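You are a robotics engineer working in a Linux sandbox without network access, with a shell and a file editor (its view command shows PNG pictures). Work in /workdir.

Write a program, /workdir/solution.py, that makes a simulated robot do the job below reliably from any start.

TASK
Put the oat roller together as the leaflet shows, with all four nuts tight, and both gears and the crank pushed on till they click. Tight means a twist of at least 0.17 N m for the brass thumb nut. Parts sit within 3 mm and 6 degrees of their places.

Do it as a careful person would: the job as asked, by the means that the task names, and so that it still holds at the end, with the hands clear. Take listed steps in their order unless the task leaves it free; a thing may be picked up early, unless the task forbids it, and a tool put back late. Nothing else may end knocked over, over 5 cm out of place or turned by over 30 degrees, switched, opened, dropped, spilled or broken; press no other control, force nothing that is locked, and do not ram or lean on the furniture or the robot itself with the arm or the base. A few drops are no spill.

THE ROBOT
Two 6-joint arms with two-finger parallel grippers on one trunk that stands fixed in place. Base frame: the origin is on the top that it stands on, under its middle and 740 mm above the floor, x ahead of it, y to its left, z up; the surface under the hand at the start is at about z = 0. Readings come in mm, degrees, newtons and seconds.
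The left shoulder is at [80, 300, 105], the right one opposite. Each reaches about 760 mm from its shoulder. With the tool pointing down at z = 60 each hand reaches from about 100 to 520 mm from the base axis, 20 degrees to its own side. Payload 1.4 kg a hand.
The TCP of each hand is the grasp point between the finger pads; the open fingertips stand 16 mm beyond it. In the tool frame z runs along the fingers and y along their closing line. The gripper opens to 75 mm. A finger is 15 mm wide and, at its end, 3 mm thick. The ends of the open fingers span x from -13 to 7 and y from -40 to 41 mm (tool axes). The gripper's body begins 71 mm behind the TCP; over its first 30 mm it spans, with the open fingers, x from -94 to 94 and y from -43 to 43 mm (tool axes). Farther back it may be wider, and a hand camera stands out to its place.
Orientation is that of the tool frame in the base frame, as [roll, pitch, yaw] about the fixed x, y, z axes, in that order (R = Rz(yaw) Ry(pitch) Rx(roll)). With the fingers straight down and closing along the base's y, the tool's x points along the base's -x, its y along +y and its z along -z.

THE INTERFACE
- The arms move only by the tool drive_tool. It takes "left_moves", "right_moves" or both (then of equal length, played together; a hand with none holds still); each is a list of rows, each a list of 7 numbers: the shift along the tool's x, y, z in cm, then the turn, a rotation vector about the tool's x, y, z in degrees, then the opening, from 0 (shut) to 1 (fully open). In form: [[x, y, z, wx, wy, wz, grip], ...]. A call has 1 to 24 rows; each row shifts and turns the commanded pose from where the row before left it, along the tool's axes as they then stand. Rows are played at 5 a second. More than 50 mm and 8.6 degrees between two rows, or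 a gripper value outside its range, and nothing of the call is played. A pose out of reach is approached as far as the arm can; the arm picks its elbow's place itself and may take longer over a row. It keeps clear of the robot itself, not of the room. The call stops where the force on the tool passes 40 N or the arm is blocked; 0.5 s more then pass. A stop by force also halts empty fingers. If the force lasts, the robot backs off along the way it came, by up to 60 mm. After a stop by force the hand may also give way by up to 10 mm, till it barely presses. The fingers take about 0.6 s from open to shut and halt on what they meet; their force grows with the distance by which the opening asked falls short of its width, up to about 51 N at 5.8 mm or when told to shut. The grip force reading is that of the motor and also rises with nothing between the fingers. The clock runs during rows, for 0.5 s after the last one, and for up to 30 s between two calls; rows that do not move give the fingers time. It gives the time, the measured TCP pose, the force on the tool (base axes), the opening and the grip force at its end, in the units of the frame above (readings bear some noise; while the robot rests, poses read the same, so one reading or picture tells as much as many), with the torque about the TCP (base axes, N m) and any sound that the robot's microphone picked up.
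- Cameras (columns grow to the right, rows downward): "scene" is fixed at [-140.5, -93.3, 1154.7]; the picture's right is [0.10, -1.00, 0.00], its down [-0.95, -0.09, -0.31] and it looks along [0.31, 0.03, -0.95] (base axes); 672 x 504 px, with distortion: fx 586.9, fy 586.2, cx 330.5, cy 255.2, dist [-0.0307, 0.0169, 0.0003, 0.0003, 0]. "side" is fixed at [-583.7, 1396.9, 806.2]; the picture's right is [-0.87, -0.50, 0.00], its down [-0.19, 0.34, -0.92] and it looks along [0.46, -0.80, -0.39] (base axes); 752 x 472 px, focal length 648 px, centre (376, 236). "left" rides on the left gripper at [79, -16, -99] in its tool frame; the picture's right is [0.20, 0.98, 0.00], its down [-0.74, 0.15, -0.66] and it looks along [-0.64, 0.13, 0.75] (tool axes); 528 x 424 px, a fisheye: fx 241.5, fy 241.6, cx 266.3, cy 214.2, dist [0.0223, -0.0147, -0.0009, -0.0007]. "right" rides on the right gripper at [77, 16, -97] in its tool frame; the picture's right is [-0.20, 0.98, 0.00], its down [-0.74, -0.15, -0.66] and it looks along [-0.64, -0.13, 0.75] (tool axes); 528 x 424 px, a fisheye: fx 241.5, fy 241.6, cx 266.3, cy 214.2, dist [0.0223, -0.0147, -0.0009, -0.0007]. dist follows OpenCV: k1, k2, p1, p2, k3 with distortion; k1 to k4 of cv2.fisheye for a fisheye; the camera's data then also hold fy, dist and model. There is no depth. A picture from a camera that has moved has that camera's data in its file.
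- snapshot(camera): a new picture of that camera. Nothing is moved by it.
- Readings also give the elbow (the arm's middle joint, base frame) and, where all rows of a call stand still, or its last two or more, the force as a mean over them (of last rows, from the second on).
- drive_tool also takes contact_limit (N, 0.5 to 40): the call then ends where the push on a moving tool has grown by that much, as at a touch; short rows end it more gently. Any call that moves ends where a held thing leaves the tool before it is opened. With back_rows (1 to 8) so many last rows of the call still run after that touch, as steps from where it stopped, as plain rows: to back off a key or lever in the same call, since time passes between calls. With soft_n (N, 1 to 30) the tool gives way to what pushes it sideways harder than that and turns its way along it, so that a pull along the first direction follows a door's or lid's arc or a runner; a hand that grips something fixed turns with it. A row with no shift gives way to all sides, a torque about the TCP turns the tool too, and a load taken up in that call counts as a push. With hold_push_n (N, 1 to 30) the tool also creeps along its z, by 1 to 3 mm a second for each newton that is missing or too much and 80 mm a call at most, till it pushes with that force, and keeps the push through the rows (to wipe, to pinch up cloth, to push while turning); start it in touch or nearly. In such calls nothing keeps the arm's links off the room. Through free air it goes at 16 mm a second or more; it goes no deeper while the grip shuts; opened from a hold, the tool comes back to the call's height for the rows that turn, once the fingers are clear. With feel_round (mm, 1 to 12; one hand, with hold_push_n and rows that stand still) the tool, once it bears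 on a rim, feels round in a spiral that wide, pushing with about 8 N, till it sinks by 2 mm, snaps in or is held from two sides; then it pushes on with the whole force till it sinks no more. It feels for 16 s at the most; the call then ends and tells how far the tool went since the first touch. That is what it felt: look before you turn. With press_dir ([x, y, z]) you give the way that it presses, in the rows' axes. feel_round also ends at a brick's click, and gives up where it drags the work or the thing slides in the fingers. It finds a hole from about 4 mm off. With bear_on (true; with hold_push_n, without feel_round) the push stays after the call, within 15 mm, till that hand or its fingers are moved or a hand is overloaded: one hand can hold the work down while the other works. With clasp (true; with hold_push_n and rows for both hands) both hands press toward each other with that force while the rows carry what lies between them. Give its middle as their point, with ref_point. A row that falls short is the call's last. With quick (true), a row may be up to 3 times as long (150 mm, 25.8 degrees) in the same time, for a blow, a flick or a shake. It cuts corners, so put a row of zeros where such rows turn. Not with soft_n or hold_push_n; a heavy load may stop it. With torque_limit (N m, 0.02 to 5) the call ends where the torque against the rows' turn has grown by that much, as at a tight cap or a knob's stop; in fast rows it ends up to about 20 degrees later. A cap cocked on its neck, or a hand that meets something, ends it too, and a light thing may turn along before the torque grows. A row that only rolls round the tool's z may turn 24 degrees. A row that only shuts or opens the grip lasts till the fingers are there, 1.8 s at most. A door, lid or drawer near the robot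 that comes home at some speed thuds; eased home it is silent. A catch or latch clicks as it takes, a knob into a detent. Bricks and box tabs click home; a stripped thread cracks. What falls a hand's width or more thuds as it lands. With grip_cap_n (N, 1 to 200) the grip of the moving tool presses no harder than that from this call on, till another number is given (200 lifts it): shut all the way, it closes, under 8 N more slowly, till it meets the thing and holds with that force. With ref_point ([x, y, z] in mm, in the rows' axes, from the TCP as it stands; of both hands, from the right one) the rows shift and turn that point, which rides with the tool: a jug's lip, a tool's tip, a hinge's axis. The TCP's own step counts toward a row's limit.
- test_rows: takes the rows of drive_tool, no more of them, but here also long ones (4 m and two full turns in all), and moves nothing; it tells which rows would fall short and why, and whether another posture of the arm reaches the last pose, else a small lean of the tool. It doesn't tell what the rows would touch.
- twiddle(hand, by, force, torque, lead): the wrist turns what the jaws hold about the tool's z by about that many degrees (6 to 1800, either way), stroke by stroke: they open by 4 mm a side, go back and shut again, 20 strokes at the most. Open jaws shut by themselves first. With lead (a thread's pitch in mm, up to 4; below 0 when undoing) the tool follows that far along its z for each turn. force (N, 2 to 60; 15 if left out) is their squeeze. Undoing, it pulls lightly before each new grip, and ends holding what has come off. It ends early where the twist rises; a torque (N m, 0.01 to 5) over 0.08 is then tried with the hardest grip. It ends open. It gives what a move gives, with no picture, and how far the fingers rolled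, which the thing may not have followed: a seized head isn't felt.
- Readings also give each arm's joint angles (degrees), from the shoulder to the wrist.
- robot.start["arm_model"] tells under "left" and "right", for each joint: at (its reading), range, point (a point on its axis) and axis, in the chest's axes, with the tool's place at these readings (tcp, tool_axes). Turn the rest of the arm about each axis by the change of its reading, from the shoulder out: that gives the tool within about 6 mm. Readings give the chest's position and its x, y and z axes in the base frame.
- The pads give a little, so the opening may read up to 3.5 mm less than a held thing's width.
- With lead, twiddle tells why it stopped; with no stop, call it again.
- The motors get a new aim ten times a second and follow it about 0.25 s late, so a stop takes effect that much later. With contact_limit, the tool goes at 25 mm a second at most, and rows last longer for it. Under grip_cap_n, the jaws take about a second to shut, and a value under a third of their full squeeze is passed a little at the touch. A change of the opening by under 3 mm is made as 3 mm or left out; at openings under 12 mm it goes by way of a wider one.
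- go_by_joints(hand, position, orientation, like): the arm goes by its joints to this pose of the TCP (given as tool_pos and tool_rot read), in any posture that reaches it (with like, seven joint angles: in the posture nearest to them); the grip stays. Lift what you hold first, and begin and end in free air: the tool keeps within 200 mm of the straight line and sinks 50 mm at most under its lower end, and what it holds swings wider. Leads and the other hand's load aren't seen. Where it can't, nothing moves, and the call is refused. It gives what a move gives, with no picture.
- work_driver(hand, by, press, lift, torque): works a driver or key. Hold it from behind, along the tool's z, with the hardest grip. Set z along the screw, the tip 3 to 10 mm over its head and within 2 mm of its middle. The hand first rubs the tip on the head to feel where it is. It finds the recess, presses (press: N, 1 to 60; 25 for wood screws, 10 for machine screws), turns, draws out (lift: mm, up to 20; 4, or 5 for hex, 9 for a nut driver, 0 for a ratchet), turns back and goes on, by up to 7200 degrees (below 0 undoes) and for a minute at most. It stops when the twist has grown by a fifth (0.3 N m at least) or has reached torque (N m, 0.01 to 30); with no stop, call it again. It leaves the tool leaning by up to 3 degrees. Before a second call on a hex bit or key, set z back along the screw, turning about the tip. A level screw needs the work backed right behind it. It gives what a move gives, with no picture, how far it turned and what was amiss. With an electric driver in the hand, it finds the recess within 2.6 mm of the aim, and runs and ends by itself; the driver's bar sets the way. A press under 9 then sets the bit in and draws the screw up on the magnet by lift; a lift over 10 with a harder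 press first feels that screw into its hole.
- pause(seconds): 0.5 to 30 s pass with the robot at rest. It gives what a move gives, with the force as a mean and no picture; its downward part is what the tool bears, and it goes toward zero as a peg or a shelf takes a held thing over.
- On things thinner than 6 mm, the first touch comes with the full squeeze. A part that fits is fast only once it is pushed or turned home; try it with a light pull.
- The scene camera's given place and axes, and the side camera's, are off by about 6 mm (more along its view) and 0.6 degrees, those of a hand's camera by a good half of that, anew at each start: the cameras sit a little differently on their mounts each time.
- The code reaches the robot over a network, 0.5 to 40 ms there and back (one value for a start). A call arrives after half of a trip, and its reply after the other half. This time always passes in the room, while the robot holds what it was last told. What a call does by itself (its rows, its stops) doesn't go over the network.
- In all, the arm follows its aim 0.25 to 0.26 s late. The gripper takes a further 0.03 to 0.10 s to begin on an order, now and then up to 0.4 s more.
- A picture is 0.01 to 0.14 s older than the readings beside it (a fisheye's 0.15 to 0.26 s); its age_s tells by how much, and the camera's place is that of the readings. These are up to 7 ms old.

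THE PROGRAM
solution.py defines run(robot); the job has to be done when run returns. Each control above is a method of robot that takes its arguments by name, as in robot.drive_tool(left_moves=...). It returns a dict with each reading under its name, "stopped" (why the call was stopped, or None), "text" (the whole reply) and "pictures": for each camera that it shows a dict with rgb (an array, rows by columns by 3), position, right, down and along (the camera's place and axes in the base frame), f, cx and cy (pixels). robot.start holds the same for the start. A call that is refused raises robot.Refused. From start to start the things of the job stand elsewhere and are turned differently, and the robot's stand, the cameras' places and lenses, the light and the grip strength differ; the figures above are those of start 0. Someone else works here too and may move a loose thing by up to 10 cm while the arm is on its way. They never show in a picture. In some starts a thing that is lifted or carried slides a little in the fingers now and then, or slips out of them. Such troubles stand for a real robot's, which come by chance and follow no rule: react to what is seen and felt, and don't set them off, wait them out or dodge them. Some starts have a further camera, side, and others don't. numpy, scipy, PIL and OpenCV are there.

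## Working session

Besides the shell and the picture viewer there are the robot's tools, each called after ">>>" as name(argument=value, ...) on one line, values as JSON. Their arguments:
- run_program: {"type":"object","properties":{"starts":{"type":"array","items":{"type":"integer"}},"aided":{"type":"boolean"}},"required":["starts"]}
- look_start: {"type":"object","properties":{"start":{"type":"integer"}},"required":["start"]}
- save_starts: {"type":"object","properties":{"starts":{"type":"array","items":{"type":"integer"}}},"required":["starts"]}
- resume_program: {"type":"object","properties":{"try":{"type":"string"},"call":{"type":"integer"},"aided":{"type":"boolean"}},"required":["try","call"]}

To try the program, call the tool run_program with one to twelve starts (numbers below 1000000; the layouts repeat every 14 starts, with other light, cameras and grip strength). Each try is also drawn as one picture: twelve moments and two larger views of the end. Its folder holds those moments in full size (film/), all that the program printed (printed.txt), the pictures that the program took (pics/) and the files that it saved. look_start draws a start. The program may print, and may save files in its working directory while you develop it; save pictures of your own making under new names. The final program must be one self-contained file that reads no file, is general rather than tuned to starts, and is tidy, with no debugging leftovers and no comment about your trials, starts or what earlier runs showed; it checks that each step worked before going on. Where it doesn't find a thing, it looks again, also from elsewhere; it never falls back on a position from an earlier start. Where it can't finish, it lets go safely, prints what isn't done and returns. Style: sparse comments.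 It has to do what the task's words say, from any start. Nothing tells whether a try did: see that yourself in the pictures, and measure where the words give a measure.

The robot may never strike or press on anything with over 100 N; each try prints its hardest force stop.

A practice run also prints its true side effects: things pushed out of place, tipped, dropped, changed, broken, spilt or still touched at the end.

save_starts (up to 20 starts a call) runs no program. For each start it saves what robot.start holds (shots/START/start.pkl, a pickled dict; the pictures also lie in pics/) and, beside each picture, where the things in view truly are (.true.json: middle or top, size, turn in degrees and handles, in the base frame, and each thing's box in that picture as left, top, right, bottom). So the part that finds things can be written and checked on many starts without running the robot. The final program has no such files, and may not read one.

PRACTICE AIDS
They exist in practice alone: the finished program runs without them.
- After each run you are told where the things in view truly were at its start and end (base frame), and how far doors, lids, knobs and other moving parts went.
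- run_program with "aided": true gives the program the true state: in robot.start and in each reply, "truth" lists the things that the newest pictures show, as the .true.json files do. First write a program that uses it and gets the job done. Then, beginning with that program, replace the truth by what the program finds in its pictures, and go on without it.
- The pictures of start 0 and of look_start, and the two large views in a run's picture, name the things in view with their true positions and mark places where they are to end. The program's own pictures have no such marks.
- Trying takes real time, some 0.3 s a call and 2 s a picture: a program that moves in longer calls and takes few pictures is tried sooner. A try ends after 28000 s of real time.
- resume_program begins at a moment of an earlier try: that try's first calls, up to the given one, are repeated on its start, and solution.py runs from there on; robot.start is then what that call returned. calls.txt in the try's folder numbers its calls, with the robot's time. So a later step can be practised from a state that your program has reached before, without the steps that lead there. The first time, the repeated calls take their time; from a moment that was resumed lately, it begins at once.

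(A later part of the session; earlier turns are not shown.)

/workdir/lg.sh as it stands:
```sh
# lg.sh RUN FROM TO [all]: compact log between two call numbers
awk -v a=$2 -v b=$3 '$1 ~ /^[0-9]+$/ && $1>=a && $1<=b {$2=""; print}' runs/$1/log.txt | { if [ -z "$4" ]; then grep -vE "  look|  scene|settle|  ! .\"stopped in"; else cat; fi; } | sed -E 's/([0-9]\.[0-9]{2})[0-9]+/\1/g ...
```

```bash
cd /workdir; W=210 sh lg.sh 025_start45 840 900 | cut -c1-230 | head -50; echo ------; W=210 sh lg.sh 025_start65 651 800 | grep -E "push|heard|bite|slide|TRUTH b|TROUBLE|MISFIT|CARRY|POISE" | uniq | cut -c1-200 | head -90
```

```text
840  bite [-1.2 0. ] left 18.8 of 26 F [ 0.12 -2.58 0.03] [ 0.02 0.01 -0.02] off [ 0. -0.1 -0.1 2. -0.5 18.8] None
841  slide 0 F [-1.12 -1.67 0.11] [-0.02 0. -0.03] off [ 0.3 -0.2 -0.2 1.5 0. 2.6] None
842  push 6 F 5.5 [-5.15 -2.07 -1.12] [-0.05 0.01 -0.06] off [-0.72 -1.62 0.13] 0.6 False
843  push 12 F 12.1 [-10.98 -5.29 -2.06] [ 0.05 0.02 -0.03] off [ 0.09 -1.52 0.75] 0.6 False
844  ! ['heard: snap']
844  push 18 F 13.4 [-12.59 -4.6 -1.83] [-0.09 0.05 -0.1 ] off [ 0.5 -1.3 1.1] 0.8 True
848  inspect [0.57 0.41 0.49 0.5 ]
848  MISFIT brass gear 0.53 [0.3 0.3 0.2 0.2] [ 0.1 0.1 0. 0.3 -0. 0.3]
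851  inspect [0.74 0.74 0.73 0.72]
851  MISFIT brass gear 0.74 [0.1 0.9 1.1 1.1] [ 0.5 -1. -0. 0.9 -0.2 0.1]
851  MISFIT brass gear 0.74 [0.1 0.9 1.1 1.1] [ 0.5 -1. -0. 0.9 -0.2 0.1]
851  MISFIT brass gear 0.74 [0.1 0.9 1.1 1.1] [ 0.5 -1. -0. 0.9 -0.2 0.1]
852  TRUTH base [382. -82.] -161 bra[ 53.3 -17.3 96. ]-91
852  STEP OK brass gear clock 1574.7
852  CHECKPOINT crank call 852
853  TRUTH differs ['lid [ 600. -564.]', 'crank [ 318. -769.]']
853  FETCH crank [] [3.4, 3.5, 4.6]
853  RELAY crank [ 324. -798. 11.] 2 4 [158. 87.]
853  PICK crank right [ 304. -762. 11.] tool z [ 0.49 -0.11 -0.87] x [-0.84 0.2 -0.5 ] centre [ 14. -0. -24.] cost 0.78 2.65 6
860  closed 5.4 for 6 rel [-0.3 0. -0.2 -0.8 0.1 -1.3]
862  in hand [-0.4 0. 0.1 -0.2 -0. -1.4] 0.87 F [-2.13 5.11 -2.04] [-0.01 -0.01 0. ]
862  CARRY crank 0.8 tool z [ 0.44 0.23 -0.87]
865  in hand [-0.4 -0.1 0.2 -0.2 -0. -1.4] 0.90 F [-0.43 1.11 -0.24] [ 0. 0.04 -0.04]
871  FETCH crank [4.6] [3.4, 3.5, 4.6]
871  PICK crank right [158. 87. 11.] tool z [-0.12 0.23 -0.97] x [ 0.43 -0.86 -0.26] centre [ 40. -0. -55.] cost 1.07 4.57 6
879  closed 20.8 for 22 rel [ 0.1 0.1 -0.1 -0.3 -0.1 0.1]
881  in hand [ 0.1 -0. 0.1 -0.3 -0. -0.1] 0.89 F [ 0.25 -0.2 -1.89] [ 0. -0.04 0.05]
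881  CARRY crank 2.3 tool z [-0.04 0.97 -0.25]
884  in hand [-0. 0.4 0.3 -0.3 -0. -0.1] 0.76 F [ 1.72 -0.78 -1.93] [-0.01 -0.02 0. ]
886  in hand [ 0. 0.4 0.3 -0.3 0. -0.1] 0.74 F [-1.69 0.11 0.25] [-0.02 -0.01 0.02]
893  bite [0. 0.] left 6.0 of 13 F [-3.24 1.08 0.9 ] [ 0.03 0. -0.03] off [-0.4 0. 0.1 6. 0.6 0.6] None
894  slide 0 F [-2.48 -0.16 -0.47] [ 0.04 -0.06 -0.04] off [-0.3 0.1 0.1 2.5 0.8 0.8] None
895  push 6 F 8.8 [-7.73 -4.79 -0.01] [ 0.13 -0.38 0.07] off [-0.01 -1.04 -0.45] 0.3 False
896  push 12 F 9.6 [-8.31 -5.53 -1.08] [ 0.22 -0.43 0.16] off [ 0.82 -0.98 -0.77] 0.3 False
897  ! ['heard: snap']
897  push 18 F 14.7 [-13.25 -6.8 -0.82] [ 0.15 -0.58 0.3 ] off [ 3.39 -1.32 -1.26] 1.3 True
------
651  TRUTH base [384. -73.] -152 nut[ 38.8 -42.1 119. ]164 nut[-40.1 41.7 119. ]146 nut[-39.5 -42.4 119. ]-63
661  CARRY white gear 3.4 tool z [ 0.78 0.58 -0.25]
672  bite [0. 0.] left 9.5 of 12 F [ 0.21 -0.78 0.43] [ 0.02 -0.05 0.04] off [ 0.2 0.2 0.1 -0.1 1.2 9.5]  CONTACT
680  bite [1.2 0. ] left 9.6 of 12 F [ 1.8 -1.39 -0.09] [-0.01 0.04 0.04] off [ 0.4 0. 0. -1.1 1.6 9.6]  CONTACT
686  bite [-1.2 0. ] left 9.5 of 12 F [ 1.99 0.61 -1.36] [0. 0.03 0.02] off [ 0.8 -0.4 -0.3 1.1 5.2 9.5]  CONTACT
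698  bite [0. 0.] left 5.9 of 12 F [-9.18 -6.18 6.18] [-0.05 -0.04 -0.15] off [ 0.8 -0.1 -0.3 0.8 2.4 5.9] None
699  slide 0 F [-2.4 -2.3 0.6] [ 0.01 0.02 -0.01] off [ 0.9 -0.3 -0.7 1.5 2.7 6.1]  CONTACT
701  slide 1 F [-1.7 -1.7 0. ] [ 0.02 -0.04 -0.01] off [ 1. -0.1 -0.3 0.8 2.5 6. ]  CONTACT
702  push 6 F 26.3 [-21.5 -15.54 8.68] [-0.1 0.1 -0.27] off [-4.45 -0.98 -3.5 ] 1.5 False
703  push 12 F 29.4 [-23.31 -18.68 6.6 ] [-0.09 0.2 -0.21] off [-3.02 0.21 -1.37] 1.1 False
704  push 18 F 29.0 [-23.62 -17.38 6.19] [-0.14 0.38 -0.13] off [-2.29 -0.08 -0.62] 0.9 False
705  push 24 F 25.3 [-21.68 -13.01 -2.59] [-0.06 0.23 -0.1 ] off [ 0.39 -1.12 0.83] 0.8 False
706  push 30 F 23.7 [-21.53 -10. -3.42] [-0.13 0.41 -0.05] off [ 4.31 -2.5 1.88] 1.6 False
711  MISFIT white gear 0.55 [-0.6 0.5 0.2 0.2] [ 0.1 -0.2 0.1 -0.5 0.1 -0.6]
711  POISE left 1.57 [ 0.93 0.21 -0.3 ] [-0.87 -0.49 0. ]
714  TROUBLE Trouble('the left arm was stopped on its way: out of reach')
719  MISFIT white gear 0.85 [0.9 0.5 0.3 0.3] [-0. -0.3 0. 0.5 0.2 0.9]
719  POISE left 1.68 [ 0.93 0.22 -0.3 ] [-0.87 -0.49 0. ]
722  TROUBLE Trouble('the left arm was stopped on its way: out of reach')
727  MISFIT white gear 0.85 [0.9 0.5 0.4 0.4] [ 0.1 -0.4 0. 0.5 0.2 0.9]
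727  POISE left 1.67 [ 0.93 0.22 -0.3 ] [-0.87 -0.49 0. ]
730  TROUBLE Trouble('the left arm was stopped on its way: out of reach')
735  MISFIT white gear 0.86 [1.1 0.3 0.8 0.8] [ 0.5 -0.6 0. 0.3 0.1 1.1]
735  POISE left 1.70 [ 0.93 0.22 -0.3 ] [-0.87 -0.5 0. ]
738  TROUBLE Trouble('the left arm was stopped on its way: out of reach')
743  MISFIT white gear 0.88 [1.1 0.4 0.6 0.6] [ 0.5 -0.3 -0. 0.4 0.2 1.1]
743  POISE left 1.68 [ 0.93 0.22 -0.3 ] [-0.87 -0.49 0. ]
746  TROUBLE Trouble('the left arm was stopped on its way: out of reach')
751  MISFIT white gear 0.87 [1. 0.2 0.3 0.3] [ 0.1 -0.3 0. 0.2 0.1 1. ]
751  POISE left 1.67 [ 0.93 0.22 -0.3 ] [-0.87 -0.49 0. ]
754  TROUBLE Trouble('the left arm was stopped on its way: out of reach')
766  CARRY brass gear 2.3 tool z [ 0.97 0.06 -0.25]
777  bite [0. 0.] left 18.5 of 26 F [-1.65 -1.62 1.13] [-0.02 0.02 -0.01] off [-0. 0.2 0.3 -0.2 0.7 18.5] None
778  slide 0 F [-1.03 -1.59 -0.4 ] [-0.06 -0.02 -0.03] off [ 0. 0.1 0.3 -0. 0.8 3. ] None
779  push 6 F 9.9 [-9.64 -3.16 -1.85] [ 0.04 0.01 -0.06] off [-0.21 0.29 0.29] 0.4 False
780  push 12 F 15.1 [-13.05 -7.62 -0.29] [-0.01 0.05 -0.12] off [0.01 1.04 0.56] 0.7 False
781  push 18 F 15.8 [-15.46 -4.72 -2.79] [-0.15 0.06 -0.19] off [0.72 1.26 1.19] 1.2 False
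782  push 24 F 24.1 [-20.17 -13.38 -4.39] [ 0.03 0.08 -0.17] off [0.63 1.98 1.45] 1.5 False
783  push 30 F 25.7 [-21.38 -14.4 -7.25] [-0.06 0.03 -0.28] off [1.89 3.1 2.02] 2.1 False
787  MISFIT brass gear 0.54 [2.9 1. 1.9 1.9] [-1.2 1.5 -0. -0.1 0.9 2.9]
790  MISFIT brass gear 0.74 [0.6 0.6 0.2 0.2] [-0. 0.2 -0. -0.4 0.4 0.6]
790  POISE left 1.81 [ 0.93 0.22 -0.3 ] [-0.87 -0.5 0. ]
792  TROUBLE Trouble('the left arm was stopped on its way: out of reach')
795  MISFIT brass gear 0.90 [0.9 0.8 0.6 0.6] [ 0.5 -0.5 -0. -0.6 0.5 0.9]
795  POISE left 1.86 [ 0.93 0.21 -0.3 ] [-0.87 -0.49 0. ]
796  TROUBLE Trouble('the left arm was stopped on its way: out of reach')
799  MISFIT brass gear 0.91 [0.9 0.6 0.3 0.3] [ 0.2 -0.1 -0. -0.4 0.5 0.9]
799  POISE left 1.76 [ 0.93 0.21 -0.3 ] [-0.87 -0.49 0. ]
800  TROUBLE Trouble('the left arm was stopped on its way: out of reach')
```

```bash
cd /workdir; ls runs/025_start69/pics | tail -5; ls runs/025_start69/pics | grep -c true; cat runs/025_start69/printed.txt | tail; sed -n 655,665p runs/025_start69/calls.txt | cut -c1-300; grep "TRUTH base" runs/025_start{45,65,69}/log.txt | grep -E "flu|bla|whi|bra|cra" | cut -c1-200; cat src/d_parts.py
```

```text
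973_right.png
984_right.json
984_right.png
985_scene.json
985_scene.png
0
655 1263.9 s drive_tool
656 1265.1 s drive_tool
657 1266.2 s drive_tool
658 1268.9 s drive_tool
659 1270.9 s drive_tool
660 1272.6 s drive_tool
661 1274.3 s drive_tool
662 1276.1 s drive_tool
663 1277.8 s drive_tool
664 1280.5 s drive_tool
665 1281.9 s drive_tool
runs/025_start45/log.txt:289 876 TRUTH base [382. -82.] -162 flu[ 12.5 -16.7  96. ]-89
runs/025_start45/log.txt:333 1002 TRUTH base [382. -82.] -162 bla[ 7.2 15.5 96. ]-89
runs/025_start45/log.txt:795 3072 TRUTH base [382. -82.] -161 whi[53.9 15.3 96. ]-91
runs/025_start45/log.txt:852 3243 TRUTH base [382. -82.] -161 bra[ 53.3 -17.3  96. ]-91
runs/025_start45/log.txt:902 3385 TRUTH base [382. -82.] -161 cra[ 91.6 -10.4  70. ]89
runs/025_start65/log.txt:238 783 TRUTH base [384. -72.] -152 flu[ 12.1 -15.5  97. ]91
runs/025_start65/log.txt:286 923 TRUTH base [384. -72.] -152 bla[ 6.7 16.8 96. ]-90
runs/025_start65/log.txt:880 3432 TRUTH base [387. -72.] -151 cra[ 90.8 -11.5  69. ]91
runs/025_start69/log.txt:272 817 TRUTH base [377.  43.] -166 flu[ 12.4 -16.5  97. ]89
runs/025_start69/log.txt:313 949 TRUTH base [377.  43.] -166 bla[ 7.  15.8 96. ]-91
runs/025_start69/log.txt:700 2959 TRUTH base [378.  43.] -166 whi[53.6 16.5 96. ]90
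runs/025_start69/log.txt:758 3208 TRUTH base [383.  49.] -170 bra[ 53.1 -15.5  96. ]90
runs/025_start69/log.txt:851 3490 TRUTH base [383.  49.] -170 cra[89.8 -8.7 70. ]90


# ---------------------------------------------------------------- the kit
# Kit frame: origin under the middle of the base, x along the rollers toward the gears, y toward the back stop.

PLATE, FRAME_TOP, BAR_TOP, STUD_TOP, SHAFT_Z = 20.0, 102.0, 112.0, 124.0, 96.5
STUD_X, STUD_Y, ROLLER_Y = 39.0, 42.0, 16.0
STUDS = [(a * STUD_X, b * STUD_Y) for a in (-1, 1) for b in (-1, 1)]
CRADLE_SEATS = ((-30, 25.5), (30, 25.5))


def add_walls(s, lo, hi, wall, paint):
    def ring(x, y, z):
        return [(-x, -y, z), (x, -y, z), (x, y, z), (-x, y, z)]
    loops = [(ring(x, y, z), ring(x - wall, y - wall, z)) for x, y, z in (lo, hi)]
    for k in range(4):
        s.loft(*[[out[k - 1], out[k], inner[k], inner[k - 1]] for out, inner in loops], paint)


def add_roller(s, kind, at=(0, 0)):
    fluted = kind == 'fluted roller'
    s.rod(0, -30, 30, 15.5, 'steel' if fluted else 'dark', at).rod(0, -46, -30, 4.9, 'steel', at)
    s.rod(0, 30, 72 if fluted else 48, 4.9, 'steel', at)
    if not fluted:
        s.rod(0, 48, 58.5, 4, 'steel', at)


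@lru_cache(None)
def shape_of(kind, stock=()):
    s = Shape(1.5 if kind in ('nut', 'white gear', 'brass gear') else 2.5)
    if kind == 'base':
        s.box((-85, 85), (-72, 72), (4, 18.8), 'dark').box((-26, 26), (59.5, 66), (18.8, 30), 'dark')
        for at in STUDS:
            s.rod(2, 18.8, STUD_TOP, 2.9, 'steel', at)
    elif kind == 'frame':
        s.box((-7.9, 7.9), (-54, 54), (0, 71.5), 'green').box((7.9, 22), (-54, 54), (0, 6), 'green')
        s.prism(0, -7.9, 7.9, [(-10.5, 71.5), (10.5, 71.5), (10.5, 80), (8.5, 82), (-8.5, 82), (-10.5, 80)], 'green')
        s.loft(*[[(x, -46, 6), (x, 46, 6), (x, 3, 58), (x, -3, 58)] for x in (7.9, 10.6)], 'green', False)
        for a in (-1, 1):
            s.prism(0, -7.9, 7.9, [(a * 21.5, 71.5), (a * 54, 71.5), (a * 54, 82), (a * 23.5, 82), (a * 21.5, 80)], 'green')
            s.hole(2, 82, 3.9, (0, a * STUD_Y))
    elif kind == 'bar':
        s.box((-8, 8), (-54, 54), (0, 9.8), 'steel').rod(2, 9.8, 21, 2.3, 'steel')
        s.hole(2, 9.8, 3.8, (0, -STUD_Y)).hole(2, 9.8, 3.8, (0, STUD_Y))
    elif kind == 'nut':
        s.rod(2, 4, 15, 11.75, 'brass').hole(2, 15, 3.1)
    elif kind == 'white gear':
        s.rod(2, 0, 12, 17.6, 'white').hole(2, 12, 3.8).hole(2, 0, 3.8)
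    elif kind == 'brass gear':
        s.rod(2, 0, 12, 14.2, 'brass').hole(2, 12, 5).hole(2, 0, 5)
    elif kind in ROLLERS:
        add_roller(s, kind)
    elif kind == 'crank':
        s.rod(0, 0, 17, 10.8, 'green').hole(0, 0, 5).box((11.2, 17), (-6.5, 6.5), (-55, 0), 'green')
        s.rod(0, 11.2, 17, 6.5, 'green', (0, -55)).rod(0, 21, 58, 11, 'wood', (0, -55), rims=(False, False))
        s.rod(0, 58, 61, 11, 'wood', (0, -55), 8, rims=(False, True))
    elif kind == 'hopper':
        levels = [(30, 20.6, 0), (30, 20.6, 26), (54, 46, 66), (54, 46, 76)]
        for lo, hi in zip(levels, levels[1:]):
            add_walls(s, lo, hi, 3, 'white')
        for a in (-1, 1):
            s.box((a * 30, a * 47), (-20, 20), (0, 4.5), 'white').hole(2, 4.5, 3.6, (a * STUD_X, 0))
    elif kind == 'lid':
        s.box((-56, 56), (-48, 48), (6, 10.8), 'red').box((-49, 49), (-41, 41), (0, 6), 'red').rod(2, 15, 33, 12.5, 'red')
    elif kind == 'box':
        add_walls(s, (29, 58.4, 0), (29, 58.4, 40), 4.4, 'wood')
        s.box((-25, 25), (-55, 55), (0, 4), 'wood').rod(1, -77.5, -62.5, 9.4, 'red', (22, 0))
        s.rod(1, -62.5, -58.4, 5.5, 'red', (22, 0))
    elif kind == 'cradle':
        s.box((-50, 50), (-48, 48), (0, 4), 'wood')
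        for x in ((-44, -34), (34, 44)):
            s.box(x, (-48, 48), (4, 20.5), 'wood')
            for y in ((-48, -37.4), (-22.6, 22.6), (37.4, 48)):
                s.box(x, y, (20.5, 29.5), 'wood')
        for roller, at in zip(stock, CRADLE_SEATS):
            add_roller(s, roller, at)
    elif kind == 'leaflet':
        s.step = 12
        s.prism(1, -213, 213, [(0, 0), (263, 152), (0, 152)], 'steel')
    return s.done()


ROUND = ('nut', 'white gear', 'brass gear')
ROLLERS = ('fluted roller', 'black roller')
CLICKING = ('white gear', 'brass gear', 'crank')
COUNT = {'base': 1, 'leaflet': 1, 'lid': 1, 'hopper': 1, 'frame': 2, 'cradle': 1, 'fluted roller': 1, 'black roller': 1,
         'box': 1, 'crank': 1, 'bar': 2, 'white gear': 1, 'brass gear': 1, 'nut': 4}
WEIGHT = {'frame': 4.0, 'bar': 1.3, 'fluted roller': 3.5, 'black roller': 3.5, 'hopper': 0.8, 'lid': 0.8,
          'box': 0.6, 'crank': 0.6}


# ---------------------------------------------------------------- the hand (tool frame)

FINGER = [(15.4, 5.5, -5, 0, 3.1, 3.1), (0, 5.7, -18.4, 0, 5.4, 5), (-30.6, 6.5, -46, 2, 14.5, 4), (-60, 6.1, -80, 3.6, 28, 15)]
FINGER_BULK = [(16, 7, -7, 0, 3.2, 3.2), (0, 7, -21, 0, 5.8, 5.8), (-31, 7.5, -49, 0, 15, 12), (-71, 8, -94, 0, 32, 30)]


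def camera_mount(sign):
    R = np.array([[-sign * 0.2029, -0.7385, -0.6430], [0.9792, -sign * 0.1531, -sign * 0.1331], [0, -0.6566, 0.7542]])
    u, _, vt = np.linalg.svd(R)
    return pose(u @ vt, (79.0, sign * 16.4, -99.5))


def add_fingers(s, sections, opening):
    for side in (-1, 1):
        loops = [[(x, side * (opening / 2 + y), z) for x, y in ((front, inner), (front, outer), (back, rear), (back, inner))]
                 for z, front, back, inner, outer, rear in sections]
        for a, b in zip(loops, loops[1:]):
            s.loft(a, b, 'dark', False)
            s.marks += [s._along(p, q) for p, q in zip(a, b)]
        s.marks += [s._along(loops[0][k], loops[0][k - 1]) for k in range(4)]
    s.lines = s.marks[:1]


@lru_cache(64)
def finger_shape(opening):
    s = Shape(1.5)
    add_fingers(s, FINGER, opening)
    return s.done()


@lru_cache(256)
def hand_shape(opening, sign=None):
    """The room that the hand takes; with sign, that arm's camera is included."""
    s = Shape(12)
    add_fingers(s, FINGER_BULK, opening)
    half = max(45, opening / 2 + 32)
    s.box((-94, 8), (-half, half), (-84, -62), 'dark').box((-88, 0), (-48, 48), (-100, -84), 'dark')
    s.rod(2, -200, -100, 33, 'dark', (-44, 0))
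    if sign:
        y = sign * 16.4
        s.box((60, 99), (y - 17, y + 17), (-120, -82), 'dark').box((-20, 70), sorted((-sign * 8, y + sign * 7)), (-124, -96), 'dark')
    return s.done()
```

```bash
cd /workdir; cat mont.py; ls runs/025_start45/pics | grep png | awk -F_ '$1>=751 && $1<=852' | tr '\n' ' '; echo; ls runs/025_start69/pics | grep png | awk -F_ '$1>=608 && $1<=760' | tr '\n' ' '; echo;  ls runs/025_start65/pics | grep png | awk -F_ '$1>=651 && $1<=790' | tr '\n' ' '
```

```text
import sys, cv2, numpy as np
# mont.py DIR cols scale n1 n2 ... [crop=x0,y0,x1,y1]
d, cols, sc = sys.argv[1], int(sys.argv[2]), float(sys.argv[3])
crop = next((list(map(int, a[5:].split(','))) for a in sys.argv[4:] if a.startswith('crop=')), None)
ims = []
for n in sys.argv[4:]:
    if n.startswith('crop='): continue
    dd, n = (n.split(':') if ':' in n else (d, n))
    im = cv2.imread('runs/%s/ov/%s.jpg' % (dd, n))
    if im is None: print('none', n); continue
    if crop: im = im[crop[1]:crop[3], crop[0]:crop[2]]
    im = cv2.resize(im, None, fx=sc, fy=sc, interpolation=cv2.INTER_AREA if sc < 1 else cv2.INTER_CUBIC)
    cv2.putText(im, n, (5, 20), 0, 0.7, (255, 255, 0), 2); ims.append(im)
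while len(ims) % cols: ims.append(0 * ims[0])
cv2.imwrite('/tmp/m.png', np.vstack([np.hstack(ims[i:i + cols]) for i in range(0, len(ims), cols)]))
751_left.png 757_left.png 760_right.png 795_right.png 796_scene.png 797_scene.png 800_right.png 802_right.png 807_right.png 810_right.png 812_right.png 814_right.png 824_right.png 836_right.png 841_left.png 842_scene.png 843_scene.png 848_right.png 850_right.png 
608_left.png 610_left.png 619_left.png 621_left.png 650_left.png 651_scene.png 652_scene.png 655_right.png 657_right.png 664_right.png 667_right.png 669_right.png 671_right.png 673_right.png 677_right.png 682_right.png 683_scene.png 686_right.png 688_right.png 692_right.png 695_right.png 697_right.png 710_right.png 713_left.png 717_right.png 727_right.png 730_left.png 733_right.png 743_right.png 744_scene.png 745_scene.png 748_right.png 750_right.png 754_right.png 757_right.png 759_right.png 
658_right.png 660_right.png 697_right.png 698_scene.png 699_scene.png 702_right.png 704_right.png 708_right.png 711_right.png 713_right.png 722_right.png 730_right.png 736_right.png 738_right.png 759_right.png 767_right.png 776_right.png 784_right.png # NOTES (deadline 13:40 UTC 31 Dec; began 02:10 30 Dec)
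```

```bash
cd /workdir; grep -E "look" runs/025_start45/log.txt | awk '$1>=752 && $1<=852' | cut -c1-100 | head -40; echo;  grep -E "look" runs/025_start69/log.txt | awk '$1>=640 && $1<=758' | cut -c1-100 | head -40
```

```text
754 2931   look right pic754 [0.8 0.1] hop87 cra82 cra62 whi61 F99
756 2933   look right pic756 [1.7 0.2] hop89 cra77 whi60 bra84 F98
761 2940   look right pic761 [0.5 0.1] lid37 hop85 cra82 cra40 whi55 bra91
764 2957   look right pic764 [0.8 0.3] bas17 fra48 fra100 flu12 box61 bar42 whi54 nut34 nut42
766 2961   look right pic766 [0.6 0.3] bas48 fra60 flu63 box73 bar89 whi58 nut66 nut90
768 2965   look right pic768 [0.1 0. ] bas43 fra58 flu63 box77 bar90 whi55 nut78 nut86
778 2997   look right pic778 [0.6 0.3] bas37 fra43 flu64 box63 bar84 whi53 nut80 nut88
790 3058   look right pic790 [0.5 0.2] bas49 fra60 flu56 box75 bar80 nut85 nut86 F65
794 3069   look left pic794 [0.9 0.1] bas96 hop56 fra36 fra19 flu54 bla12 box45 bar76 bar66 nut63 nu
801 3086   look right pic801 [0.2 0.1] cra75 bra75 F89
803 3088   look right pic803 [0.5 0.2] cra62 bra65 F95
812 3100   look right pic812 [0.2 0.1] cra74 bra62
815 3116   look right pic815 [0.8 0.2] bas56 fra78 box74 bar75 whi58 bra49 nut72 nut92
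817 3120   look right pic817 [0.3 0.1] bas45 fra76 box66 bar69 whi50 bra46 nut81 nut90
827 3141   look right pic827 [0.8 0.3] bas40 fra76 box71 bar72 whi52 bra50 nut81 nut90
833 3154   look right pic833 [0.1 0.1] bas41 fra71 box73 bar79 whi52 bra48 nut80 nut93
848 3233   look right pic848 [0.1 0.1] bas47 fra77 flu99 box86 bar72 whi46 nut83 nut87 F78
851 3241   look left pic851 [1.  0.2] bas97 fra36 fra55 flu74 bla39 box43 bar55 bar71 whi50 nut71 nu

643 2688   look right pic643 [1.4 0.4] bas99 hop83 cra64 whi55 bra92 F99
645 2691   look right pic645 [0.6 0.1] hop88 cra63 whi57 bra95 F99
649 2698   look right pic649 [0.1 0.1] hop84 cra62 whi52 bra92
652 2720   look right pic652 [0.8 0.3] bas47 fra82 cra84 flu72 box41 bar91 whi52 bra81 nut91
654 2725   look right pic654 [0.7 0.2] bas35 hop71 fra84 cra79 flu69 box45 bar78 whi58 bra75 nut72
667 2806   look right pic667 [0.5 0.2] bas46 fra86 cra81 flu73 box55 bar82 bra70 nut90 nut91 F69
670 2819   look left pic670 [0.7 0.1] bas99 hop69 fra73 fra80 cra67 flu87 bla38 box63 bar93 bar73 br
673 2838   look right pic673 [0.4 0.2] bas69 fra98 fra56 flu62 box56 bar80 bar89 whi50 nut83 nut83 n
683 2895   look right pic683 [0.1 0. ] bas71 fra98 fra60 flu69 box69 bar71 bar83 nut79 nut76 nut85 n
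686 2907   look left pic686 [0.3 0. ] bas98 hop74 fra68 fra81 cra70 flu83 bla40 box76 bar90 bar81 br
689 2918   look right pic689 [0.1 0.1] bas68 fra99 fra52 flu70 box64 bar74 bar79 whi63 nut87 nut79 n
699 2958   look right pic699 [0. 0.] bas75 fra98 fra56 flu73 box69 bar77 bar83 nut87 nut81 nut80 nut
704 2970   look right pic704 [0.7 0.2] lid83 hop70 cra66 cra78 bra68 F96
706 2972   look right pic706 [0.4 0.1] lid83 hop100 cra67 cra79 bra64 F95
710 2980   look right pic710 [0.5 0.1] lid81 hop77 cra70 cra79 bra61
713 2995   look right pic713 [0.4 0.2] bas70 fra94 fra59 flu69 box63 bar87 bar77 whi49 bra60 nut85 n
715 2999   look right pic715 [0.9 0.3] bas71 fra92 fra57 box63 bar94 bar87 whi53 bra53 nut88 nut78 n
729 3059   look right pic729 [0.4 0.1] bas64 fra100 fra49 flu75 box62 bar63 bar68 whi53 nut91 nut93 
731 3067   look right pic731 [0.4 0.2] bas71 fra100 fra68 flu61 box81 bar87 bar78 whi46 bra33 nut91 
741 3122   look right pic741 [0.2 0.1] bas29 fra98 fra28 flu68 box53 bar88 bar66 whi36 nut85 nut70 n
744 3129   look left pic744 [0.6 0.5] bas94 hop74 fra57 fra55 cra74 flu82 bla66 box63 bar82 bar85 wh
747 3143   look right pic747 [0.9 0.2] bas64 fra93 fra62 flu75 bar67 bar67 whi48 bra43 nut74 nut79 n
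757 3207   look right pic757 [0.3 0.1] bas64 fra65 fra47 flu57 box53 bar65 bar65 whi35 nut74 nut48 F
```

```bash
cd /workdir; python3 mont.py 025_start45 3 1.3 756 803 848 025_start69:645 025_start69:706 025_start69:731 crop=330,250,750,650
```

```text
(no output)
```

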